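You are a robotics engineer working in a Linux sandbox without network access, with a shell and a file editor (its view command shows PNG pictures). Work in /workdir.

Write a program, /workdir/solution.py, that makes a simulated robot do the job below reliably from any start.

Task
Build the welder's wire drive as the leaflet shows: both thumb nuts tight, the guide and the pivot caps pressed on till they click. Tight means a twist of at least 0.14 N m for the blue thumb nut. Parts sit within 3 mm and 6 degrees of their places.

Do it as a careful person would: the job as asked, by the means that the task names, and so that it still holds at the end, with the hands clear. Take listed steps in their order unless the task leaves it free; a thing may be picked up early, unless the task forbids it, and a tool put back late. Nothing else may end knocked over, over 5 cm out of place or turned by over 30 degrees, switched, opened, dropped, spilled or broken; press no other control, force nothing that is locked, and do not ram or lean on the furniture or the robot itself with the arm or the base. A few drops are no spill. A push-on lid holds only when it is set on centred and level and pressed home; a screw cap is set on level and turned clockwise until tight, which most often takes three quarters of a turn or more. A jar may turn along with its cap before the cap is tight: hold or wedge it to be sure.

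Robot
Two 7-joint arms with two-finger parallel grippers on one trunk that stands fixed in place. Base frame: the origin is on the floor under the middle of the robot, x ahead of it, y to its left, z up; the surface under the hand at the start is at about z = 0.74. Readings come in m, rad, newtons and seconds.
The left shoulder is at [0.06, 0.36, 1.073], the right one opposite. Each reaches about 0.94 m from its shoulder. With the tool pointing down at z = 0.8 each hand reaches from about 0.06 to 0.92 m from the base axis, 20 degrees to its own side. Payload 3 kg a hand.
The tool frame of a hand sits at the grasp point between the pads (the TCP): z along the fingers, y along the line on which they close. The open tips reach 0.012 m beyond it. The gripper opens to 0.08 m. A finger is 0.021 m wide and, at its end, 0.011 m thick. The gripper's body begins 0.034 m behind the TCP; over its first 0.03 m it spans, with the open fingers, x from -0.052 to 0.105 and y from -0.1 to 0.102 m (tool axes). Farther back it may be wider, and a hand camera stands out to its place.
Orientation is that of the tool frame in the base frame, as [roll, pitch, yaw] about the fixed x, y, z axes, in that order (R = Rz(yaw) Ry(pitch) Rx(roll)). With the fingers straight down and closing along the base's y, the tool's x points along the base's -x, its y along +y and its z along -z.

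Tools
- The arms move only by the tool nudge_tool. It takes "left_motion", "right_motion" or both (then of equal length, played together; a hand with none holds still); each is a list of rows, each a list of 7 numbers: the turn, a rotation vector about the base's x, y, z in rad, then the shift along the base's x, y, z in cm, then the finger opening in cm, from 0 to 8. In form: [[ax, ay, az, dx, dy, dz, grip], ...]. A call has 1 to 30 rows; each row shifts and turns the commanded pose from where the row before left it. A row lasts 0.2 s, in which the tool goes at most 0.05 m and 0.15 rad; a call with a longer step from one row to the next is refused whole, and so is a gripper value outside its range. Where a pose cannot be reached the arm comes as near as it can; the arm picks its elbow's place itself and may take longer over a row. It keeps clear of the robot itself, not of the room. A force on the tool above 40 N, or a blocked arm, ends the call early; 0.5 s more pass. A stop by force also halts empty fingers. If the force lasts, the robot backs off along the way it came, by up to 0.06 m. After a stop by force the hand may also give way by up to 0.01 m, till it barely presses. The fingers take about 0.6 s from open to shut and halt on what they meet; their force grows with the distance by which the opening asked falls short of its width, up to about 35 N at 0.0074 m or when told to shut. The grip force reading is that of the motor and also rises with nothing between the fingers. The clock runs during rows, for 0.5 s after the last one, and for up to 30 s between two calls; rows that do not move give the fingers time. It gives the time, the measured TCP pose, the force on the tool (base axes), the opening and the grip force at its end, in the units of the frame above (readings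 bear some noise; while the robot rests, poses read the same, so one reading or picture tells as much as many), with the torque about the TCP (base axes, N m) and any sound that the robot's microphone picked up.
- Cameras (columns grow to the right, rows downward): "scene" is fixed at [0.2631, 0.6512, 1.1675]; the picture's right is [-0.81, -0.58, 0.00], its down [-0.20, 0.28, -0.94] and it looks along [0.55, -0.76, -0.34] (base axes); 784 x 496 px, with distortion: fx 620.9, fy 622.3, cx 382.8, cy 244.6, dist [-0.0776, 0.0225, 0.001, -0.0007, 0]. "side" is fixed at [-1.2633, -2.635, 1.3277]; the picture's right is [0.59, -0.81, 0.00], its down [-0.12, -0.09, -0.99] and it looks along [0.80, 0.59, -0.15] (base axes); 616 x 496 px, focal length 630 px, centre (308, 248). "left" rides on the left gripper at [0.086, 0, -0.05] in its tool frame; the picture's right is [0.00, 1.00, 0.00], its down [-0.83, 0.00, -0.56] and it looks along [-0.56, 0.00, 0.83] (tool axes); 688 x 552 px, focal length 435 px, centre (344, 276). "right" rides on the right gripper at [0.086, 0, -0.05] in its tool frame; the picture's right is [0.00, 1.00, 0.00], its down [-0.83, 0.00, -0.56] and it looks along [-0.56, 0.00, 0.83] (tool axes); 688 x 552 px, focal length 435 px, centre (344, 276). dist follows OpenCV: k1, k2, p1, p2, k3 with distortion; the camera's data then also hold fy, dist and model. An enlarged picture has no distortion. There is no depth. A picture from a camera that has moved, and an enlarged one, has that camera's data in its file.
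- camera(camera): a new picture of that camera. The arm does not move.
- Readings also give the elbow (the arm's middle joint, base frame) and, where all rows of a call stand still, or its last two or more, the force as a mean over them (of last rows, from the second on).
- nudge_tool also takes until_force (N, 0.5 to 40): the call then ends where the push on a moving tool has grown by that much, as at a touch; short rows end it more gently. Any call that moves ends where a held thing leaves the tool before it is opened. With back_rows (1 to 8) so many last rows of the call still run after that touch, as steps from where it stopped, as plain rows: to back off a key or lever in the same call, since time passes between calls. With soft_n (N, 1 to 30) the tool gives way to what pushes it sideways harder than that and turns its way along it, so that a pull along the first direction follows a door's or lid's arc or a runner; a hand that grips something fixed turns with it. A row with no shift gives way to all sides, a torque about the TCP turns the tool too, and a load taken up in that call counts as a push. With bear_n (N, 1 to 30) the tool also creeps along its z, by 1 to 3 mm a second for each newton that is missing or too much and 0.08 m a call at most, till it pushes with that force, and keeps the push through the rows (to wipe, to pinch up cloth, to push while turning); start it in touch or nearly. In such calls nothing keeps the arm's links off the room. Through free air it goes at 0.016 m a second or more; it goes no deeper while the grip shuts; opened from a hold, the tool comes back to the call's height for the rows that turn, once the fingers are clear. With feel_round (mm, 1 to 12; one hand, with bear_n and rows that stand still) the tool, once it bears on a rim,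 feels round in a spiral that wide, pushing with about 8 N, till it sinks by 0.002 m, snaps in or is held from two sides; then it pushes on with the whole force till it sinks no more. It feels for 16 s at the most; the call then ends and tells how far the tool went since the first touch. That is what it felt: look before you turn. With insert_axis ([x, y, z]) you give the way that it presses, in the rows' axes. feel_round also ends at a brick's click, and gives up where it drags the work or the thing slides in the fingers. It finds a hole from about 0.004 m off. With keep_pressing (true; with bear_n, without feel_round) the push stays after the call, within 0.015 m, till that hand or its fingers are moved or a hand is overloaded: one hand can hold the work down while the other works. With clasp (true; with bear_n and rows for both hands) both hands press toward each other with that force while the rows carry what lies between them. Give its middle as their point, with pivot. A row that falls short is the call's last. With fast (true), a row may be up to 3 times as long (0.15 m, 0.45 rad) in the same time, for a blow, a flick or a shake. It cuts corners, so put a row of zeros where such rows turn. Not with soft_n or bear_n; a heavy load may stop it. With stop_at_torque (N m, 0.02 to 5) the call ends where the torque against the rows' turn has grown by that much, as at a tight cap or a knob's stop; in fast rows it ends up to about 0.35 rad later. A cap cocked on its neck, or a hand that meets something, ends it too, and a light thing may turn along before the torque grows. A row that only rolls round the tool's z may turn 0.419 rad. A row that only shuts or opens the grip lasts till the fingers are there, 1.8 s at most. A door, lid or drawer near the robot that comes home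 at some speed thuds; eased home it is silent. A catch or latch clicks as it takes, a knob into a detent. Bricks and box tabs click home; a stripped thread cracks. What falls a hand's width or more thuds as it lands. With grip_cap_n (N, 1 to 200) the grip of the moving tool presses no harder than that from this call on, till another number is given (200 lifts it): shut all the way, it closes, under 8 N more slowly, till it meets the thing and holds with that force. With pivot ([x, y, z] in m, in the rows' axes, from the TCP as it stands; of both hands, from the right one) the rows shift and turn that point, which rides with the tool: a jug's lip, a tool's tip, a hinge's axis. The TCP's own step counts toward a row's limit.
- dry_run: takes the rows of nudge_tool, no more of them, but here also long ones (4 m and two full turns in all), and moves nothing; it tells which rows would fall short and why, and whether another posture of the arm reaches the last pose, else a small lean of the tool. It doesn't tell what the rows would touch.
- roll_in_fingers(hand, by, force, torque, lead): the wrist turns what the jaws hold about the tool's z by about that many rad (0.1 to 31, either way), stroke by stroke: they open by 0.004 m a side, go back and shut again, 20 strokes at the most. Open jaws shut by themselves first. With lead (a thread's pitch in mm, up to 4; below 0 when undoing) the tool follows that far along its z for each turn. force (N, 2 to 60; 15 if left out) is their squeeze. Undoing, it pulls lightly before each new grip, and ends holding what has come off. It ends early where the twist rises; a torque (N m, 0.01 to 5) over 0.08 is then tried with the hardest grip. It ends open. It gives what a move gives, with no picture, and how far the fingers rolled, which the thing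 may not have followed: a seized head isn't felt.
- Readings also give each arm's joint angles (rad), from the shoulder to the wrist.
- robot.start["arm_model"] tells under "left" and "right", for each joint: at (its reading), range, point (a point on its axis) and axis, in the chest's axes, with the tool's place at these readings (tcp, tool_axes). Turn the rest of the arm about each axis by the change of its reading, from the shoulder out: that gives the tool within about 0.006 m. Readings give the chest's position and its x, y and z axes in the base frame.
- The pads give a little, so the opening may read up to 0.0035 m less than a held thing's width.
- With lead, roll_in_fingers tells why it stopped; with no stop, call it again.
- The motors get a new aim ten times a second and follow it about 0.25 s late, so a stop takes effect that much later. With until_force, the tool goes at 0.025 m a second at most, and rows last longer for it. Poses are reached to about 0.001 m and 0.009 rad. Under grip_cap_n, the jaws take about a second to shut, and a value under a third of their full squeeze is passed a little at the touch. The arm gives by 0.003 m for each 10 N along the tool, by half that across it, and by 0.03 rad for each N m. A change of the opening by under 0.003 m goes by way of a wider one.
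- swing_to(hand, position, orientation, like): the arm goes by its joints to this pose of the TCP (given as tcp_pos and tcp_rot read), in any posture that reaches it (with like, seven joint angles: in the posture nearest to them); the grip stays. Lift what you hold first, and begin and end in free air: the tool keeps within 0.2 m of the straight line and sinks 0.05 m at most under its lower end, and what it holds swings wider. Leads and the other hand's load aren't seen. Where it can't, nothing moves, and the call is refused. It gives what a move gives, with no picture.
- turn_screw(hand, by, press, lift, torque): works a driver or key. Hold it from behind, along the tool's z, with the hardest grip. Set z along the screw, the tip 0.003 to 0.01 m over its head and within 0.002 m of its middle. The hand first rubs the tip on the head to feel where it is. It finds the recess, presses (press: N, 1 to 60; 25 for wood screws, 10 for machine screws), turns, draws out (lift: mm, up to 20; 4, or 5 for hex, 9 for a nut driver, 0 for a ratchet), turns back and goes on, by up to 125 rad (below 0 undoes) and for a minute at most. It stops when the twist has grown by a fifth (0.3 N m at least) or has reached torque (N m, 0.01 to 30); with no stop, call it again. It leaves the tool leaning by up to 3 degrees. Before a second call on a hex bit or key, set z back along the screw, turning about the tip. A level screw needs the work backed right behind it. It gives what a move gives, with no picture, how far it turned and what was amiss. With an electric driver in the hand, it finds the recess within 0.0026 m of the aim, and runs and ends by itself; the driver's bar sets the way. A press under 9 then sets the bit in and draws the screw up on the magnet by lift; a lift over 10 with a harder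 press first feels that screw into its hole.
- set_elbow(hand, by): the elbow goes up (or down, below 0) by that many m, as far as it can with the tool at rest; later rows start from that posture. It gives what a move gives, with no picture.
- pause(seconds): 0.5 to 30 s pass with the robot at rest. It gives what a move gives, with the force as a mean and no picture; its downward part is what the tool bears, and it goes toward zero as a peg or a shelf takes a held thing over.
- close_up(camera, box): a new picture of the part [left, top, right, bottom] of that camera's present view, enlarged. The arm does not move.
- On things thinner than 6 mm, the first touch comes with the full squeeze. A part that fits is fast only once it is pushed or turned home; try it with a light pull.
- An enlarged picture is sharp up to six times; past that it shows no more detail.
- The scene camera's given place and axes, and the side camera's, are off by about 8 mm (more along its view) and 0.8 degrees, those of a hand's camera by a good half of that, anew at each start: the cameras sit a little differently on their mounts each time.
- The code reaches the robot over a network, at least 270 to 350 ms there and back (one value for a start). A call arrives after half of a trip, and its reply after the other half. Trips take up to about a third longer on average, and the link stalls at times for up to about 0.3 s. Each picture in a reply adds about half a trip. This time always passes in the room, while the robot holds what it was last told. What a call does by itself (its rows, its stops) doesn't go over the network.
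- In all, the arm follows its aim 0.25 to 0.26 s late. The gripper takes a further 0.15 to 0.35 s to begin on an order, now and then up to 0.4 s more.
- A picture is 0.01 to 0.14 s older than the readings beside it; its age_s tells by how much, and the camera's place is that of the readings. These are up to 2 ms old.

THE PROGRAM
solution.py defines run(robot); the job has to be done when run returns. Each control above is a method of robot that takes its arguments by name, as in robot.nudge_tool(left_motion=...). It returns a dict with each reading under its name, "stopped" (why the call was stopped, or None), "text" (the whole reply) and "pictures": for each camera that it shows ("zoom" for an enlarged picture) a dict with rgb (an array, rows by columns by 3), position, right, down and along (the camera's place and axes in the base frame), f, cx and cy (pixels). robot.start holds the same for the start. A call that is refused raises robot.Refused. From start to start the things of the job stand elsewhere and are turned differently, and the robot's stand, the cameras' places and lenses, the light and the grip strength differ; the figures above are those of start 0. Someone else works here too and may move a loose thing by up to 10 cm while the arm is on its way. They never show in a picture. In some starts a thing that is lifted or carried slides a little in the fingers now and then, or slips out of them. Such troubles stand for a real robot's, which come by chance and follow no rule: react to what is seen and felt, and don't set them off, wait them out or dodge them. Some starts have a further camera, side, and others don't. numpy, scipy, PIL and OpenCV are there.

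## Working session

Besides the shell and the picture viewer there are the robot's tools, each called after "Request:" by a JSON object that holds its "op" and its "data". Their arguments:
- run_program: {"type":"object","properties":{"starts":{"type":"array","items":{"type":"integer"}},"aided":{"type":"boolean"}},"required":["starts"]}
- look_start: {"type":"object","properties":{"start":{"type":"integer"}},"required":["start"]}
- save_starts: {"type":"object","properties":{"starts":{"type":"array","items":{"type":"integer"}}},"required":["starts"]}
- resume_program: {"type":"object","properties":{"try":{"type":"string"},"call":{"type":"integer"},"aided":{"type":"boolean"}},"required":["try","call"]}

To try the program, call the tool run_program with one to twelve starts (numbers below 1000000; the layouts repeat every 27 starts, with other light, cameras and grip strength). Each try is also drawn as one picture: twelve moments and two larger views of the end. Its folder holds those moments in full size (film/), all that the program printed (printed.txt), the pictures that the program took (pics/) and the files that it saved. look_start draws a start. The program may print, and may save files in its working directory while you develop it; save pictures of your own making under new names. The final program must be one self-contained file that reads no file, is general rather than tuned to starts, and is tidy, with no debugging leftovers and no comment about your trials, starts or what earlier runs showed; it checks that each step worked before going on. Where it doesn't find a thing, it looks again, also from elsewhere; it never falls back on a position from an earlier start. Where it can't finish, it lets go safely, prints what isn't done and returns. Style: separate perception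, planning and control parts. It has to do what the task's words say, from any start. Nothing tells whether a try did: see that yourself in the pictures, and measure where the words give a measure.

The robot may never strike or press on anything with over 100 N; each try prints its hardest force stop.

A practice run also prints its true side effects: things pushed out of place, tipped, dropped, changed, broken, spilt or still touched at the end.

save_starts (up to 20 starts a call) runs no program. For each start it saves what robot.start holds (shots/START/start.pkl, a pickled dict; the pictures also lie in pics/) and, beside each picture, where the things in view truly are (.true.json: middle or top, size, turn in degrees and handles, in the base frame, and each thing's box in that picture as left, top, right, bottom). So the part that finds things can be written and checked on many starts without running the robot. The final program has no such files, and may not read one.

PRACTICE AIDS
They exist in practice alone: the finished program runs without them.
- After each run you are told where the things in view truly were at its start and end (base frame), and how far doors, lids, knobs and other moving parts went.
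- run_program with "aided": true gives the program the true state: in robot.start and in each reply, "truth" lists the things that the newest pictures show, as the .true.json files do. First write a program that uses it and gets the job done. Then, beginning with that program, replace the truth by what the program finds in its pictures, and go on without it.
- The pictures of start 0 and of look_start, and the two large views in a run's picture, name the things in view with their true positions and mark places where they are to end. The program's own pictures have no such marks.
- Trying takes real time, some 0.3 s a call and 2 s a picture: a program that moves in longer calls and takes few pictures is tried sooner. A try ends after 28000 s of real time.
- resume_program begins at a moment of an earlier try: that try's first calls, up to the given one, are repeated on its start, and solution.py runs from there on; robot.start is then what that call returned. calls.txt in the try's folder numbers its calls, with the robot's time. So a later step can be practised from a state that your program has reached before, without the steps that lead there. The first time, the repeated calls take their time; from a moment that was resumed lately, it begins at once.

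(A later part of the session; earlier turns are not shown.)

View /workdir/v/a.png

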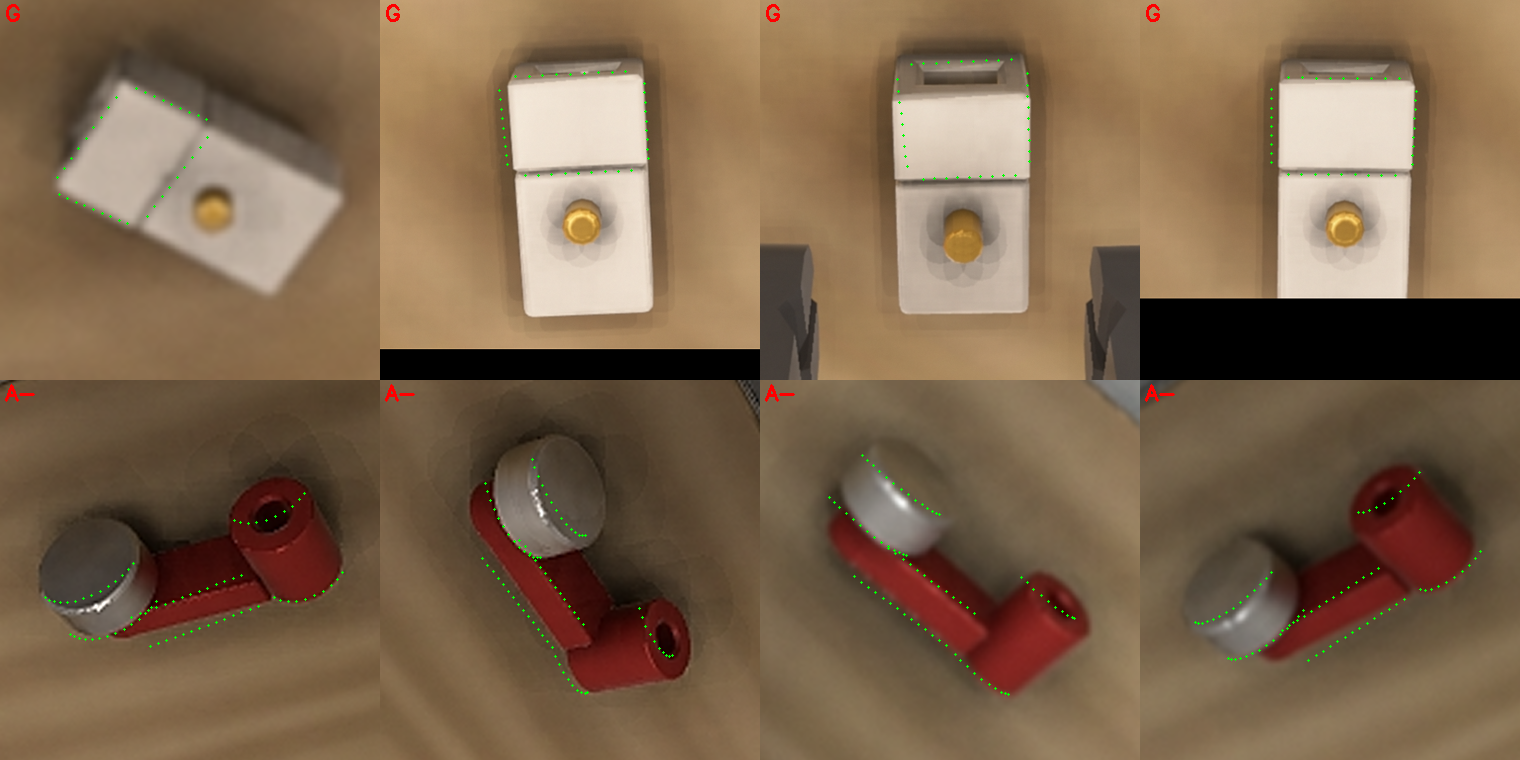

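```bash
cd /workdir && wc -l src/*.py tools/dev.py && cat src/a_model.py
```

```text
  335 src/a_model.py
  446 src/b_perception.py
  245 src/c_plan.py
  158 src/d_control.py
  496 src/e_job.py
   38 tools/dev.py
 1718 total
"""Builds the welder's wire drive with a two-armed robot.

The file has five parts: the model (sizes of the robot and of the parts), perception,
planning, control, and the job that ties them together. Lengths are in metres.
"""
import re
from dataclasses import dataclass, field, replace
from itertools import chain, combinations, permutations, product

import cv2
import numpy as np
from scipy.ndimage import gaussian_filter1d, map_coordinates, maximum_filter1d
from scipy.optimize import least_squares
from scipy.spatial.transform import Rotation

# ======================================================================================
# Model
# ======================================================================================

MM = 0.001
DEG = np.pi / 180
UP, LEVEL = np.array([0.0, 0.0, 1.0]), np.array([1.0, 1.0, 0.0])

# The robot. Tool axes: z along the fingers, y along the closing line, x toward the camera.
SHOULDER = {"left": np.array([0.06, 0.36, 1.073]), "right": np.array([0.06, -0.36, 1.073])}
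YAW_RANGE = {"left": (-3.648, 2.077), "right": (-2.077, 3.648)}  # from the arm's bearing
ARM_LENGTH, WRIST_OFFSET, WRIST_TO_TCP = 0.719, 0.088, 0.207
TOOL_DOWN = np.diag([-1.0, 1.0, -1.0])
CAMERA_AT = np.array([0.086, 0.0, -0.0504])
CAMERA_ALONG = np.array([-0.5623, 0.0, 0.827])
TIP = 12 * MM
FINGER_HALF_WIDTH = 10.5 * MM
FULL_OPEN = 80 * MM
JAW_PLAY = 4.5 * MM
TURN_STEP, ROLL_STEP = 0.135, 0.3  # per row: any turn, and a turn about the fingers

TABLE_Z = 0.74
BOARD_HEIGHT, BOARD_HALF = 20 * MM, 125 * MM
PLATE_HEIGHT, PLATE_HALF = 46 * MM, np.array([102, 66]) * MM

# The plate's frame: origin in the middle of its top face, x along its length, y to the motor.
SCREWS = np.array([[-90, -54, 1], [90, -54, 1], [90, 54, 1], [-90, 54, 1]]) * MM
SCREW_RADIUS = 3.5 * MM
THREAD_PITCH = 1 * MM


def rot_z(angle):
    c, s = np.cos(angle), np.sin(angle)
    return np.array([[c, -s, 0.0], [s, c, 0.0], [0.0, 0.0, 1.0]])


def rot_y(angle):
    c, s = np.cos(angle), np.sin(angle)
    return np.array([[c, 0.0, s], [0.0, 1.0, 0.0], [-s, 0.0, c]])


def wrap(angle, period=2 * np.pi):
    return (angle + period / 2) % period - period / 2


def norm(vector):
    return np.linalg.norm(vector, axis=-1)


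def grid_round(centre, radius, step):
    ticks = np.arange(-radius, radius + step, step)
    offsets = np.stack(np.meshgrid(ticks, ticks, [0.0]), axis=-1).reshape(-1, 3)
    return centre + offsets[norm(offsets) <= radius]


def millimetres(*rows):
    return tuple(tuple(value * MM for value in row) for row in rows)


@dataclass
class Pose:
    """Place and turn about the vertical of a thing that stands upright."""
    pos: np.ndarray
    yaw: float = 0.0

    def place(self, local):
        return self.pos + np.asarray(local) @ rot_z(self.yaw).T

    def local(self, points):
        return (np.asarray(points) - self.pos) @ rot_z(self.yaw)

    def raised(self, height):
        return replace(self, pos=self.pos + height * UP)


@dataclass
class ToolPose(Pose):
    """Pose of a hand. At yaw 0 its camera is on the robot's side; a positive lean
    swings the fingertips away from the camera, about the closing line."""
    lean: float = 0.0

    @property
    def axes(self):
        return rot_z(self.yaw) @ rot_y(-self.lean) @ TOOL_DOWN

    def shifted(self, shift):
        return replace(self, pos=self.pos + shift)

    def at_least(self, z):
        return self.raised(max(0.0, z - self.pos[2]))

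    def blend(self, other, share):
        return ToolPose(self.pos + share * (other.pos - self.pos),
                        self.yaw + share * (other.yaw - self.yaw),
                        self.lean + share * (other.lean - self.lean))


@dataclass(frozen=True)
class Grip:
    """A way to hold a part: the jaws' width, the height of the fingertips over its foot,
    the middle between the pads on its x axis, and the closing line's angle to its y axis
    (None: any). Jaws on `flat` faces square the part up, so they may come down `askew`."""
    width: float
    tips: float
    offset: float = 0.0
    angle: float | None = None
    flat: bool = False
    askew: float = 0.0

    @property
    def opening(self):
        span = (self.width + 2 * FINGER_HALF_WIDTH * abs(np.sin(self.askew))) / np.cos(self.askew)
        return min(span + 2 * JAW_PLAY, FULL_OPEN)


@dataclass(frozen=True, eq=False)
class Kind:
    """A kind of part. Its frame has the origin at the foot of its bore. `bulk` lists upright
    cylinders (x, y, radius, top) that cover it; `period` is the turn after which it looks
    the same (0: it is round). A part that has `fallen` over counts as a kind of its own: its
    x axis points to the side that has to go up, by `turn_up` at least, to tip it back."""
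    name: str
    height: float
    bulk: tuple
    grips: tuple
    period: float = 0.0
    fallen: "Kind | None" = None
    turn_up: float = 0.0

    @property
    def standing(self):
        return self.fallen or self

    @property
    def middle(self):
        """Its middle, on its foot."""
        x, y, radius, _ = np.array(self.bulk).T
        return np.array([(x - radius).min() + (x + radius).max(), (y - radius).min() + (y + radius).max(), 0]) / 2

    @property
    def radius(self):
        bulk = np.array(self.bulk)
        return (norm(bulk[:, :2] - self.middle[:2]) + bulk[:, 2]).max()


GEAR = Kind("black roll gear", 16 * MM, millimetres((0, 0, 24, 10), (0, 0, 10, 16)),
            (Grip(47.5 * MM, 2.5 * MM), Grip(20 * MM, 11.5 * MM)))
PINION = Kind("brass pinion", 21 * MM, millimetres((0, 0, 18, 10), (0, 0, 9, 21)), (Grip(18 * MM, 12.5 * MM),))
GUIDE = Kind("white wire guide", 28 * MM, millimetres((0, 0, 10.5, 28)),
             (Grip(15 * MM, 16 * MM, 0, 0.0, True), Grip(12 * MM, 21.5 * MM, 0, 90 * DEG, True)), np.pi)
ROLL = Kind("silver feed roll", 12 * MM, millimetres((0, 0, 18, 12)), (Grip(36 * MM, 2 * MM),))
NUT = Kind("blue thumb nut", 20 * MM, millimetres((0, 0, 13, 20)), (Grip(26 * MM, 12 * MM),))
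ARM = Kind("red pressure arm", 24 * MM,
           millimetres((0, 0, 10, 24), (15, 0, 9, 24), (25, 0, 9, 24), (35, 0, 9, 24), (45, 0, 8, 26), (45, 0, 13, 12)),
           (Grip(20 * MM, 12 * MM, 0, 0.0), Grip(63 * MM, 13.5 * MM, 21.5 * MM, 90 * DEG),
            *(Grip(15 * MM, 13.5 * MM, 33 * MM, 0.0, True, askew * DEG) for askew in (0, -15, 15, -30, 30))), 2 * np.pi)
CAP = Kind("yellow pivot cap", 14 * MM, millimetres((0, 0, 9, 14)), (Grip(18 * MM, 3 * MM),))
SNAPPING = (GUIDE, CAP)


def fallen_kind(kind, height, bulk, grip, turn_up):
    return Kind(f"fallen {kind.name}", height * MM, millimetres(*bulk), (grip,), 2 * np.pi, kind, turn_up * DEG)


GUIDE_ON_TUBE = fallen_kind(GUIDE, 15, [(-8, 0, 9, 15), (7, 0, 9, 21)], Grip(15 * MM, 3 * MM, 13 * MM, 0.0, True), 63)
GUIDE_ON_SIDE = fallen_kind(GUIDE, 15, [(-8, 0, 8, 15), (6, 0, 11, 15)], Grip(12 * MM, 2 * MM, 20 * MM, 0.0, True), 72)
ARM_ON_SIDE = {sign: fallen_kind(ARM, 19, [(-12, -21.5 * sign, 11, 20), (0, -21.5 * sign, 11, 20), (0, 0, 8, 19),
                                           (-10, 23.5 * sign, 14, 26), (0, 23.5 * sign, 9, 21)],
                                 Grip(63 * MM, 3 * MM, 6 * MM, 0.0), 60) for sign in (-1, 1)}
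ARM_ON_TOP = fallen_kind(ARM, 13, [(0, -24, 10, 24), (0, -8, 9, 13), (0, 5, 9, 13), (0, 21, 13, 26)],
                         Grip(68 * MM, 13 * MM, 0.0, 0.0), 60)
FALLEN = (GUIDE_ON_TUBE, GUIDE_ON_SIDE, *ARM_ON_SIDE.values(), ARM_ON_TOP)
SHAFT_GRIP = Grip(10 * MM, 9 * MM)


@dataclass(frozen=True)
class Seat:
    """Where a part belongs in the plate's frame, and the height of the pin that it goes on."""
    kind: Kind
    x: float
    y: float
    z: float
    pin_top: float
    yaw: float = 0.0

    def on(self, plate):
        return Pose(plate.place([self.x, self.y, self.z]), plate.yaw + self.yaw)

    def __str__(self):
        return f"{self.kind.name} at ({self.x / MM:.0f}, {self.y / MM:.0f}) mm on the plate"


def seat_of(kind, x, y, z, pin_top, yaw=0.0):
    return Seat(kind, x * MM, y * MM, z * MM, pin_top * MM, yaw * DEG)


# The leaflet's steps, in their order. An arm is aimed midway between its roll and its stop pin.
SEATS = (
    seat_of(GEAR, -30, -8, 0, 34), seat_of(GEAR, 30, -8, 0, 34),
    seat_of(PINION, 0, -32, 0, 18),
    seat_of(GUIDE, 0, 11, 6, 15),
    seat_of(ROLL, -30, -8, 16, 34), seat_of(ROLL, 30, -8, 16, 34),
    seat_of(NUT, -30, -8, 28, 34), seat_of(NUT, 30, -8, 28, 34),
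    seat_of(ARM, -75, 24.5, 16, 49, 0.8), seat_of(ARM, 75, 24.5, 16, 49, 179.2),
    seat_of(CAP, -75, 24.5, 40, 49), seat_of(CAP, 75, 24.5, 40, 49),
)

# What stands on the bare plate, and the plate itself with its motor, as (x, y, radius, top).
PLATE_PINS = millimetres((-30, -8, 5, 34), (30, -8, 5, 34), (0, -32, 4, 18), (-75, 24.5, 4, 49), (75, 24.5, 4, 49),
                         (-50, 36.5, 3, 38), (50, 36.5, 3, 38))
PLATE_BOSSES = millimetres((-75, 24.5, 10, 16), (75, 24.5, 10, 16))
PLATE_BULK = PLATE_PINS + PLATE_BOSSES + millimetres(
    (0, 11, 8, 15), (40, 80, 24, -4), (40, 102, 26, -4),
    *((sign * x, *rest) for sign in (-1, 1) for x, *rest in ((94, 4, 4.5, 28), (94, 12, 4.5, 28), (89, 8, 2.5, 24.5))),
    *((x, y, 24, 0) for x in np.linspace(-85, 85, 7) for y in np.linspace(-48, 48, 4)))
BOARD_BULK = millimetres(*((x, y, 21, 0) for x in np.linspace(-110, 110, 9) for y in np.linspace(-110, 110, 9)
                           if max(abs(x), abs(y)) == 110), (0, 0, 120, 0))


def placed_bulk(bulk, pose):
    """Cylinders of a thing as rows of (x, y, top, radius) in the base frame."""
    bulk = np.array(bulk)
    return np.column_stack([pose.place(bulk[:, [0, 1, 3]]), bulk[:, 2]])


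def gap_between(one, other):
    """The least level gap between two sets of placed cylinders."""
    return (norm(one[:, None, :2] - other[:, :2]) - one[:, None, 3] - other[:, 3]).min(initial=1.0)


@dataclass(eq=False)
class Part:
    kind: Kind
    pose: Pose

    @property
    def bulk(self):
        return placed_bulk(self.kind.bulk, self.pose)

    def is_at(self, other):
        return self.kind is other.kind and norm(self.pose.pos[:2] - other.pose.pos[:2]) < 10 * MM


@dataclass
class Hold:
    """How a part sits in a hand: its pose in the hand's level frame, and the hand's pose when it took it."""
    kind: Kind
    grip: Grip
    within: Pose
    taken_at: ToolPose

    @classmethod
    def of(cls, part, grip, tool):
        """The hold that comes about when the jaws close on a standing part and centre it."""
        middle = tool.local(part.pose.place([grip.offset, 0, 0])) * [1, 0, 1]
        yaw = part.pose.yaw - tool.yaw
        if grip.flat:
            yaw -= wrap(yaw + grip.angle, np.pi)
        return cls(part.kind, grip, Pose(middle - grip.offset * rot_z(yaw)[:, 0], yaw), tool)

    def part_at(self, tool):
        return Pose(tool.place(self.within.pos), tool.yaw + self.within.yaw)

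    def tool_at(self, pose, yaw):
        """The hand's pose that brings the part there, at a yaw near this one."""
        if self.kind.period:
            yaw += wrap(pose.yaw - self.within.yaw - yaw, self.kind.period)
        return ToolPose(pose.pos - rot_z(yaw) @ self.within.pos, yaw, self.taken_at.lean)


@dataclass
class Bench:
    """What is known of the things on the table."""
    plate: Pose
    board: Pose | None = None
    loose: list = field(default_factory=list)
    fitted: list = field(default_factory=list)

    @property
    def table_z(self):
        return self.plate.pos[2] - PLATE_HEIGHT

    @property
    def far_edge(self):
        return self.corners()[:, 0].max()

    def corners(self):
        signs = np.array([[1, 1, 0], [1, -1, 0], [-1, -1, 0], [-1, 1, 0]])
        return np.concatenate([self.plate.place(signs * np.r_[PLATE_HALF, 0]), self.board.place(signs * BOARD_HALF)])

    def spots(self, step, margin):
        """Places on the board, on the plate and on the table between them."""
        hull = cv2.convexHull(np.float32(self.corners()[:, :2]))
        spots = grid_round(self.corners().mean(axis=0), 0.3, step)
        return self.on_surface(spots[[cv2.pointPolygonTest(hull, (x, y), True) > margin for x, y, _ in spots]])

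    def to_board_edge(self, points):
        return np.abs(BOARD_HALF - np.abs(self.board.local(points)[..., :2]).max(axis=-1))

    def on_surface(self, points):
        """The points, set down on the plate, the board or the table."""
        on_plate = (np.abs(self.plate.local(points)[..., :2]) < PLATE_HALF).all(axis=-1)
        on_board = (np.abs(self.board.local(points)[..., :2]) < BOARD_HALF).all(axis=-1)
        z = np.select([on_plate, on_board], [self.plate.pos[2], self.board.pos[2]], self.table_z)
        return np.concatenate([points[..., :2], z[..., None]], axis=-1)

    def obstacles(self, but=None):
        fitted = [placed_bulk(seat.kind.bulk, seat.on(self.plate)) for seat in self.fitted]
        loose = [part.bulk for part in self.loose if part is not but]
        return np.concatenate([placed_bulk(PLATE_BULK, self.plate), placed_bulk(BOARD_BULK, self.board), *fitted, *loose])

    def unfitted(self):
        return [seat.kind for seat in SEATS if seat not in self.fitted]

    def missing(self):
        """The kinds of the parts that are neither fitted nor known to stand somewhere."""
        kinds = self.unfitted()
        for part in self.loose:
            kinds.remove(part.kind.standing)
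        return kinds
```

```bash
cd /workdir && cat src/b_perception.py
```

```text
# ======================================================================================
# Perception
# ======================================================================================

class View:
    """A picture of a hand camera. `mount` corrects the camera's given place (three shifts
    and three turns in its own axes). Pixel (0, 0) is the middle of the first pixel."""

    def __init__(self, picture, mount=np.zeros(6)):
        self.picture = picture
        self.rgb = picture["rgb"]
        self.f = picture["f"]
        self.centre = np.array([picture["cx"], picture["cy"]]) - 0.5
        u, _, vt = np.linalg.svd(np.column_stack([picture["right"], picture["down"], picture["along"]]))
        self.origin = np.asarray(picture["position"]) + u @ vt @ mount[:3]
        self.axes = u @ vt @ cv2.Rodrigues(mount[3:])[0]
        self.derived = {}

    def scale(self, point):
        """Pixels to the metre at this point."""
        return self.f / max((point - self.origin) @ self.axes[:, 2], 0.03)

    def project(self, points):
        q = (np.asarray(points) - self.origin) @ self.axes
        return self.centre + self.f * q[..., :2] / np.maximum(q[..., 2:], 1e-3)

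    def to_level(self, pixels, z):
        q = (np.asarray(pixels, float) - self.centre) / self.f
        rays = np.concatenate([q, np.ones_like(q[..., :1])], axis=-1) @ self.axes.T
        return self.origin + rays * (z - self.origin[2]) / np.minimum(rays[..., 2:], -1e-3)

    def inside(self, pixels, margin=0):
        height, width = self.rgb.shape[:2]
        u, v = pixels[..., 0], pixels[..., 1]
        return (u >= margin) & (u <= width - 1 - margin) & (v >= margin) & (v <= height - 1 - margin)

    def remembered(self, make, *settings):
        """The image that `make` derives from this picture; it is made only once."""
        if (make, settings) not in self.derived:
            self.derived[make, settings] = make(self.rgb, *settings)
        return self.derived[make, settings]

    def edges(self, point):
        """The picture's edge field, at a blur that suits things near this point."""
        return self.remembered(edge_field, max(1.0, round(2 * 0.6 * MM * self.scale(point)) / 2))


def pick(image, pixels):
    """The values of an image at the pixels nearest to these."""
    u, v = (np.clip(np.rint(pixels[..., k]).astype(int), 0, image.shape[1 - k] - 1) for k in range(2))
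    return image[v, u]


def tones(rgb, blur):
    """The picture with its dark tones spread out, blurred by so many pixels."""
    return cv2.GaussianBlur(np.sqrt(rgb.astype(np.float32) + 6), (0, 0), blur)


def edge_field(rgb, blur):
    """For each pixel a complex number: the edge's strength (under 1) at twice its normal's angle."""
    image = tones(rgb, blur)
    du, dv = (cv2.Sobel(image, cv2.CV_32F, *order) * blur / 8 for order in ((1, 0), (0, 1)))
    doubled = (du ** 2 - dv ** 2).sum(axis=2) + 2j * (du * dv).sum(axis=2)
    strength = np.sqrt(np.abs(doubled))
    return doubled / np.maximum(strength, 1e-6) / (strength + 0.3)


def colour_mask(rgb, bounds):
    """Where (red over green, blue over green, brightness) lie within the bounds."""
    red, green, blue = cv2.split(cv2.GaussianBlur(rgb, (0, 0), 0.8).astype(np.float32) + 2)
    return cv2.inRange(cv2.merge([red / green, blue / green, (red + green + blue) / 3 - 2]), *bounds) // 255


# ---- outlines and their fit to a picture ---------------------------------------------

def ring(radius, z, x=0.0, y=0.0, span=(0, 360)):
    """Rows of (point, tangent) along a level circle, from sizes in mm."""
    count = int(np.clip(3 * radius, 20, 44) * (span[1] - span[0]) / 360)
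    angle = (span[0] + (span[1] - span[0]) * (np.arange(count) + 0.5) / count) * DEG
    out = np.column_stack([np.cos(angle), np.sin(angle), 0 * angle])
    return np.stack([(radius * out + [x, y, z]) * MM, np.cross(UP, out)], axis=1)


def stroke(start, end, count=9):
    start, end = np.array(start, float), np.array(end, float)
    points = start + np.linspace(0.12, 0.88, count)[:, None] * (end - start)
    return np.stack([points * MM, np.tile((end - start) / norm(end - start), (count, 1))], axis=1)


def box_rim(half_x, half_y, z):
    corners = np.array([[half_x, -half_y, z], [half_x, half_y, z], [-half_x, half_y, z], [-half_x, -half_y, z]])
    return np.concatenate([stroke(corners[k], corners[(k + 1) % 4]) for k in range(4)])


def project_outline(view, outline, pos, axes):
    """Pixels and unit normals of an outline that has this place and these axes, and which are in view."""
    points = outline[:, 0] @ axes.T + np.asarray(pos)[..., None, :]
    pixels = view.project(points)
    along = view.project(points + 0.2 * MM * outline[:, 1] @ axes.T) - pixels
    normals = along[..., ::-1] * [1, -1] / np.maximum(norm(along), 1e-9)[..., None]
    return pixels, normals, view.inside(pixels, 2)


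def outline_score(view, edges, outline, places, axes):
    """From 0 (no edges along the outline) toward 1, for each of the places."""
    pixels, normals, seen = project_outline(view, outline, places, axes)
    match = (pick(edges, pixels) * (normals[..., 0] - 1j * normals[..., 1]) ** 2).real
    return (match * seen).sum(axis=-1) / np.maximum(seen.sum(axis=-1), 0.4 * len(outline))


def nearest_edges(image, pixels, normals, reach):
    """For each pixel, the offset along its normal of a strong edge close by, and a weight."""
    offsets = np.linspace(-2.5 * reach, 2.5 * reach, 41)
    step = offsets[1] - offsets[0]
    where = np.moveaxis(pixels[:, None] + offsets[:, None] * normals[:, None], -1, 0)[::-1]
    profile = np.stack([map_coordinates(image[..., k], where, order=1, mode="nearest") for k in range(3)], axis=-1)
    slope = norm(gaussian_filter1d(profile, max(0.7 / step, 0.8), axis=1, order=1, mode="nearest")) / step
    peak = (slope[:, 1:-1] >= slope[:, :-2]) & (slope[:, 1:-1] > slope[:, 2:])
    merit = np.sqrt(slope[:, 1:-1]) * np.exp(-0.5 * (offsets[1:-1] / reach) ** 2) * peak
    best = merit.argmax(axis=1) + 1
    before, at, after = (slope[np.arange(len(pixels)), best + k] for k in (-1, 0, 1))
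    refined = offsets[best] + 0.5 * step * (before - after) / np.minimum(before - 2 * at + after, -1e-9)
    found = merit.max(axis=1) > 0
    return np.where(found, refined, 0), found * at / (at + 0.15)


def polish(view, outline, placement, start, spread):
    """Fits the numbers that `placement` turns into (place, axes), so that the outline lies on
    the picture's edges; they are expected within `spread` of zero."""
    x, spread = np.array(start, float), np.array(spread)
    scale = view.scale(placement(x)[0])
    tight = max(0.2 * MM * scale, 0.5)
    for reach in (1.0 * MM, 0.6 * MM, 0.4 * MM):
        pixels, normals, seen = project_outline(view, outline, *placement(x))
        if seen.sum() < 10:
            break
        pixels, normals, used = pixels[seen], normals[seen], outline[seen, 0]
        offsets, weights = nearest_edges(view.remembered(tones, 0.8), pixels, normals, max(reach * scale, 1.0))

        def residuals(x):
            pos, axes = placement(x)
            gaps = ((view.project(pos + used @ axes.T) - pixels) * normals).sum(axis=1) - offsets
            return np.r_[weights * np.arcsinh(gaps / tight), x / spread]

        x = least_squares(residuals, x, x_scale=spread, ftol=1e-4).x
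    return x


def calibrate(sightings, points_of, start):
    """Fits a camera's mount and the numbers that `points_of` turns into points, to several
    (picture, {point's index: pixel}). Gives both, and the typical residual in pixels."""
    def residuals(x):
        points = points_of(x[6:])
        errors = [View(picture, x[:6]).project(points[list(pixels)]) - np.array(list(pixels.values()))
                  for picture, pixels in sightings if pixels]
        return np.r_[np.concatenate(errors).ravel(), 0.1 * x[:3] / (6 * MM), 0.1 * x[3:6] / (0.5 * DEG)]

    fit = least_squares(residuals, np.r_[np.zeros(6), start], x_scale=MM, loss="soft_l1", f_scale=0.3, ftol=1e-6)
    return fit.x[:6], fit.x[6:], 1.5 * np.median(np.abs(fit.fun[:-6]))


# ---- the parts -----------------------------------------------------------------------

@dataclass(frozen=True)
class Look:
    """How a kind of part shows: the least score that counts as a match, the bounds of its
    colour, points on its top that have this colour, and its edges."""
    least: float
    colour: tuple
    face: np.ndarray
    outline: np.ndarray

    def moved(self, axes, shift):
        shift = np.array(shift) * MM
        return replace(self, face=self.face @ axes.T + shift, outline=self.outline @ axes.T + [shift, np.zeros(3)])


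def look_of(least, colour, face, *edges):
    return Look(least, colour, np.array(face, float) * MM, np.concatenate(edges))


def cross(radius, z):
    return [(radius, 0, z), (-radius, 0, z), (0, radius, z), (0, -radius, z)]


BLACK = ((0.7, 0.75, 0), (1.35, 1.5, 125))
RED = ((1.7, 0.5, 20), (9, 2, 255))
BRASS = ((0.95, 0.1, 40), (1.7, 0.82, 255))
PALE = ((0.8, 0.84, 70), (1.2, 1.25, 255))
BLUE = ((0.3, 1.2, 30), (1.0, 3, 255))
YELLOW = ((1.0, 0.05, 50), (1.6, 0.5, 255))
WOOD = ((1.07, 0.5, 45), (1.5, 0.85, 255))
LOOKS = {
    GEAR: look_of(0.28, BLACK, cross(7.7, 16) + cross(15, 10), ring(19.3, 10), ring(9.8, 16), ring(5.3, 16)),
    PINION: look_of(0.38, BRASS, cross(6.6, 21), ring(13.3, 10), ring(8.9, 21), ring(4.3, 21)),
    GUIDE: look_of(0.52, PALE, cross(3.5, 28) + [(0, 0, 28)], box_rim(5.8, 7.3, 27.6)),
    ROLL: look_of(0.45, PALE, cross(12, 12), ring(17.7, 12), ring(5.6, 12)),
    NUT: look_of(0.4, BLUE, cross(9, 20) + [(0, 0, 20)], ring(12.5, 19.3)),
    ARM: look_of(0.45, RED, [(34, 0, 23), (15, 0, 23)] + cross(8.2, 24),
                 ring(9.8, 24, span=(50, 310)), ring(4.2, 24), ring(3.8, 26, 45), ring(7.4, 23, 45, span=(-90, 90)),
                 stroke((7, 7.4, 23), (47, 7.4, 23)), stroke((7, -7.4, 23), (47, -7.4, 23))),
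    CAP: look_of(0.5, YELLOW, cross(5.5, 14) + [(0, 0, 14)], ring(8.8, 12.9)),
    GUIDE_ON_TUBE: look_of(0.45, PALE, [(-9, 4, 0), (-9, -4, 0), (11, 4, 0), (11, -4, 0)],
                           box_rim(13.8, 7.3, 0), stroke((-2, -7, 0), (-2, 7, 0)), ring(2, 4.5, 6)
                           ).moved(rot_y(-13 * DEG), (-1, 0, 14.8)),
    GUIDE_ON_SIDE: look_of(0.45, PALE, [(-9, 3, 15), (-9, -3, 15), (9, 3, 15), (9, -3, 15)],
                           box_rim(13.8, 5.8, 15), stroke((-2, -6, 15), (-2, 6, 15)),
                           *(stroke((x, y, 7.5), (x, 1.5 * y, 7.5), 4) for x in (4, 8) for y in (-7, 7)),
                           *(stroke((4, y, 7.5), (8, y, 7.5), 4) for y in (-10.5, 10.5))),
    **{kind: look_of(0.36, RED, [(34, 7, 18), (20, 7, 18), (0, 10, 6), (0, 10, 18)],
                     *(ring(radius, z, x, span=(25, 155)) for radius, z, x in ((10, 0, 0), (10, 24, 0), (13, 0, 45), (13, 12, 45))),
                     *(stroke((8, 7.5, z), (45, 7.5, z), 14) for z in (13, 23))
                     ).moved(np.array([[0, 0, 1], [sign, -0.067 * sign, 0], [0.067, 1, 0]]), (-18, -21.5 * sign, 10))
       for sign, kind in ARM_ON_SIDE.items()},
    ARM_ON_TOP: look_of(0.4, RED, [(0, -17, 24), (0, -31, 24), (7, -24, 24), (-7, -24, 24), (0, -3, 12)],
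                        ring(9.8, 24, 0, -24), ring(4.2, 24, 0, -24), ring(12.7, 26, 0, 21),
                        *(stroke((x, -15, 12), (x, 9, 12)) for x in (-7.4, 7.4))),
}


def search(view, kind, places, count=1, yaws=None):
    """The best poses of a kind of part among these places of its foot, with their scores."""
    look = LOOKS[kind]
    places = places[view.inside(view.project(places + kind.height * UP))]
    if not len(places):
        return []
    middle = places.mean(axis=0)
    mask, edges, scale = view.remembered(colour_mask, look.colour), view.edges(middle), view.scale(middle)
    busy = cv2.blur(np.float32(np.abs(edges) > 0.35), (int(26 * MM * scale),) * 2) > 0.01
    tinted = cv2.blur(np.float32(mask), (int(18 * MM * scale),) * 2) > 0.2
    places = places[pick(busy & tinted, view.project(places + kind.height * UP))]
    if yaws is None:
        yaws = np.arange(0, max(kind.period, 1e-3), 2 * MM / norm(look.outline[:, 0, :2]).max())
    rows = []
    for yaw in yaws:
        kept, axes = places, rot_z(yaw)
        for point in look.face @ axes.T:
            pixels = view.project(kept + point)
            kept = kept[(pick(mask, pixels) > 0) | ~view.inside(pixels)]
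        kept = kept[outline_score(view, edges, look.outline[::5], kept, axes) > 0.3 * look.least]
        rows.append(np.c_[kept, np.full(len(kept), yaw), outline_score(view, edges, look.outline, kept, axes)])
    rows, found = np.concatenate(rows), []
    while len(rows) and len(found) < count:
        best = rows[rows[:, 4].argmax()]
        found.append((Pose(best[:3], best[3]), best[4]))
        rows = rows[norm(rows[:, :2] - best[:2]) > 17 * MM]
    return found


def refine(view, kind, pose):
    """The pose of a standing part, fitted to the picture's edges."""
    def placement(x):
        return pose.pos + [x[0], x[1], 0], rot_z(pose.yaw + x[2] * (kind.period > 0))

    x = polish(view, LOOKS[kind].outline, placement, np.zeros(3), [3 * MM, 3 * MM, 5 * DEG])
    return Pose(placement(x)[0], pose.yaw + x[2])


def locate(view, kind, near, radius, turn=12 * DEG, strictness=1.0):
    """The pose of a part that stands within this radius and turn of a pose, or None."""
    yaws = near.yaw + (np.arange(-turn, turn + DEG, 3 * DEG) if kind.period else np.zeros(1))
    for pose, score in search(view, kind, grid_round(near.pos, radius, 0.8 * MM), yaws=yaws):
        note("locate", kind, score, (pose.pos - near.pos) / MM)
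        if score > strictness * LOOKS[kind].least:
            return refine(view, kind, pose)
    return None


def find_parts(view, places, wanted, taken=()):
    """The parts of the wanted kinds that stand at these places, clear of the parts already taken."""
    seen = [(score - LOOKS[kind].least, Part(kind, pose))
            for kind in dict.fromkeys(wanted) for pose, score in search(view, kind, places, 5)]
    parts = []
    for margin, part in sorted(seen, key=lambda pair: -pair[0]):
        room = wanted.count(part.kind) > sum(other.kind is part.kind for other in parts)
        if margin > 0 and room and all(gap_between(part.bulk, other.bulk) > -6 * MM for other in [*parts, *taken]):
            parts.append(Part(part.kind, refine(view, part.kind, part.pose)))
    return parts


def calibrate_on_parts(pictures, parts):
    """A camera's mount from several pictures of the same parts, and the residual in pixels."""
    mount, tops = np.zeros(6), np.array([part.pose.raised(part.kind.height).pos for part in parts])
    for radius in (16 * MM, 5 * MM):
        sightings = []
        for picture in pictures:
            view, pixels = View(picture, mount), {}
            for k, (part, top) in enumerate(zip(parts, tops)):
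                pose = locate(view, part.kind, Pose(top - part.kind.height * UP, part.pose.yaw), radius, 3 * DEG)
                if pose:
                    pixels[k] = view.project(pose.raised(part.kind.height).pos)
            sightings.append((picture, pixels))
        note("sightings", [len(pixels) for _, pixels in sightings])
        if sum(len(pixels) >= 3 for _, pixels in sightings) < 3:
            return mount, np.inf
        mount, x, residual = calibrate(sightings, lambda x: np.c_[x.reshape(-1, 2), tops[:, 2]], tops[:, :2].ravel())
        tops[:, :2] = x.reshape(-1, 2)
    return mount, residual


def points_on(view, part, pixels):
    """Where the pixels' rays first meet the part; NaN for those that miss it."""
    points, bulk = np.full((len(pixels), 3), np.nan), part.bulk
    for z in np.arange(part.pose.pos[2], bulk[:, 2].max() + 0.5 * MM, 0.5 * MM):
        at = view.to_level(pixels, z)
        hit = ((norm(at[:, None, :2] - bulk[:, :2]) < bulk[:, 3] + 0.7 * MM) & (z < bulk[:, 2] + 0.5 * MM)).any(axis=1)
        points[hit] = at[hit]
    return points


def slide_in_hand(hold, before, tool, after):
    """How far a held part has sunk and pitched between two pictures, and how well its edges
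    match then (1 at best). `tool` is the hand's pose in the first picture."""
    part = Part(hold.kind, hold.part_at(tool))
    edges = before.edges(part.pose.pos)
    pixels = np.argwhere(edges[::2, ::4].real < -0.15)[:, ::-1] * [4, 2]
    points = tool.local(points_on(before, part, pixels))
    between_pads = np.abs(points[:, 1]) < hold.grip.width / 2 - 2 * MM
    points, edges = points[between_pads], pick(edges, pixels[between_pads])
    later = after.edges(after.origin + after.axes @ before.axes.T @ (part.pose.pos - before.origin))
    sinks, results = np.arange(-3, 12, 0.25) * MM, []
    for pitch in np.arange(-12, 13, 2) * DEG:
        moved = tool.place(points @ rot_y(pitch).T - sinks[:, None, None] * UP)
        seen = after.project(after.origin + (moved - before.origin) @ before.axes @ after.axes.T)
        match = (pick(later, seen) * edges.conj()).real.sum(axis=1) / max((np.abs(edges) ** 2).sum(), 1.0)
        results.append((match.max() - 0.005 * abs(pitch) / DEG, sinks[match.argmax()], pitch))
    match, sunk, pitch = max(results)
    return sunk, pitch, match


def height_over_seat(view, seat, plate):
    """How far a part on its pin stands over its seat, or None if it doesn't show there."""
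    target, look = seat.on(plate), LOOKS[seat.kind]
    across = np.cross(UP, target.pos - view.origin)
    heights = np.arange(-4 * MM, seat.pin_top - seat.z + 4 * MM, 0.4 * MM)
    places = (target.pos + heights[:, None, None] * UP
              + np.linspace(-2 * MM, 2 * MM, 9)[:, None] * across / norm(across)).reshape(-1, 3)
    best, height = 0.6 * look.least, None
    for yaw in target.yaw + np.arange(-5, 6) * DEG * bool(seat.kind.period):
        face = view.project(places[:, None] + look.face @ rot_z(yaw).T)
        tinted = pick(view.remembered(colour_mask, look.colour), face).mean(axis=1) > 0.45
        scores = tinted * outline_score(view, view.edges(target.pos), look.outline, places, rot_z(yaw))
        if scores.max() > best:
            best, height = scores.max(), places[scores.argmax(), 2] - target.pos[2]
    note("seat score", best)
    return height


# ---- the board -----------------------------------------------------------------------

def find_board(view, z):
    """The pose of the parts board's top as far as it shows, and whether all of it does."""
    wood = cv2.morphologyEx(view.remembered(colour_mask, WOOD), cv2.MORPH_OPEN, np.ones((5, 5), np.uint8))
    contours, _ = cv2.findContours(wood, cv2.RETR_EXTERNAL, cv2.CHAIN_APPROX_SIMPLE)
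    for contour in sorted(contours, key=cv2.contourArea, reverse=True):
        middle, sides, angle = cv2.minAreaRect(np.float32(view.to_level(contour[:, 0], z)[:, :2]))
        if min(sides) > 0.5 * BOARD_HALF and max(sides) < 2.5 * BOARD_HALF:
            return Pose(np.r_[middle, z], angle * DEG), np.allclose(sides, 2 * BOARD_HALF, atol=18 * MM)
    return None, False


# ---- the plate -----------------------------------------------------------------------

def find_screw_heads(view, z):
    """Pixels of the dark round spots that have the size of a screw head at this height."""
    grey = cv2.GaussianBlur(view.rgb.astype(np.float32).mean(axis=2), (0, 0), 0.7)
    reach = int(np.clip(5 * view.f * SCREW_RADIUS / (view.origin[2] - z), 15, 151)) | 1
    ground = cv2.morphologyEx(grey, cv2.MORPH_CLOSE, np.ones((reach, reach), np.uint8))
    count, labels, stats, _ = cv2.connectedComponentsWithStats(np.uint8(grey < 0.55 * ground))
    heads = []
    for k in range(1, count):
        left, top, width, height, area = stats[k]
        if area < 12 or not view.inside(np.array([[left, top], [left + width, top + height]]), 5).all():
            continue
        window, corner = np.s_[top - 5:top + height + 5, left - 5:left + width + 5], np.array([left, top]) - 5
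        core, patch = np.uint8(labels[window] == k), grey[window]
        spot = view.to_level(np.argwhere(core)[:, ::-1] + corner, z)[:, :2]
        radii = 2 * np.sqrt(np.maximum(np.linalg.eigvalsh(np.cov(spot.T)), 0)) / SCREW_RADIUS
        near = cv2.dilate(core, np.ones((5, 5), np.uint8))
        rim = cv2.dilate(core, np.ones((7, 7), np.uint8)) > near
        dark, light = np.percentile(patch[core > 0], 30), np.median(patch[rim])
        if radii[0] < 0.72 or radii[1] > 1.45 or dark > 0.5 * light or np.percentile(patch[rim], 5) < 0.65 * light:
            continue
        weight = np.clip(((light - patch) / (light - dark) - 0.25) / 0.5, 0, 1) * near
        rows, columns = np.indices(patch.shape)
        heads.append(np.array([(weight * columns).sum(), (weight * rows).sum()]) / weight.sum() + corner)
    return np.array(heads).reshape(-1, 2)


def fit_flat(local, seen):
    """The upright pose that best lays the local points on the seen ones."""
    a, b = local - local.mean(axis=0), seen - seen.mean(axis=0)
    yaw = np.arctan2((a[:, 0] * b[:, 1] - a[:, 1] * b[:, 0]).sum(), (a[:, :2] * b[:, :2]).sum())
    return Pose(seen.mean(axis=0) - rot_z(yaw) @ local.mean(axis=0), yaw)


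def plate_score(view, plate, fitted):
    """How well the plate's pins and the parts on them show at this pose."""
    eye = plate.local(view.origin) / MM
    pieces = [ring(radius, top, x, y) for x, y, radius, top in np.array(PLATE_BOSSES) / MM]
    for x, y, radius, top in np.array(PLATE_PINS) / MM:
        side = np.cross(UP, eye - [x, y, 0])
        side *= radius / max(norm(side), 1e-6)
        pieces += [stroke([x, y, 0.4 * top] + way, [x, y, 0.9 * top] + way, 5) for way in (side, -side)]
    for seat in {(seat.x, seat.y): seat for seat in fitted}.values():
        pieces.append(LOOKS[seat.kind].outline @ rot_z(seat.yaw).T + [[seat.x, seat.y, seat.z], [0, 0, 0]])
    return outline_score(view, view.edges(plate.pos), np.concatenate(pieces), plate.pos, rot_z(plate.yaw))


def plate_poses(view, z, tolerance):
    """The poses of the plate that lay two or more of its screws on dark spots, each with {screw's index: pixel}."""
    pixels = find_screw_heads(view, z + SCREWS[0, 2])
    spots = view.to_level(pixels, z + SCREWS[0, 2])
    for i, j in combinations(range(len(spots)), 2):
        for a, b in permutations(range(len(SCREWS)), 2):
            if abs(norm(SCREWS[a] - SCREWS[b]) - norm(spots[i] - spots[j])) < tolerance:
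                gaps = norm(fit_flat(SCREWS[[a, b]], spots[[i, j]]).place(SCREWS)[:, None] - spots)
                found = np.flatnonzero(gaps.min(axis=1) < 1.5 * tolerance)
                which = gaps[found].argmin(axis=1)
                yield fit_flat(SCREWS[found], spots[which]), dict(zip(found, pixels[which]))


def plate_shift(one, other):
    return norm(one.place(SCREWS) - other.place(SCREWS)).max()


def find_plate(view, z, fitted, tolerance, near=None):
    """The plate's pose and the pixels of its screws, or (None, {}). A pose close to the one
    that it is known to be `near` needs no further proof."""
    best, result = 0.15, (None, {})
    for pose, screws in plate_poses(view, z, tolerance):
        if near and plate_shift(pose, near) < 4 * tolerance:
            score = len(screws)
        else:
            score = plate_score(view, pose, fitted) * (1 + 0.3 * (len(screws) - 2))
        if score > best:
            best, result = score, (pose, screws)
    note("plate score", best, list(map(int, result[1])))
    return result


def calibrate_on_plate(sightings, plate):
    mount, x, residual = calibrate(sightings, lambda x: Pose(x[:3], x[3]).place(SCREWS), np.r_[plate.pos, plate.yaw])
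    return mount, Pose(x[:3], x[3]), residual
```

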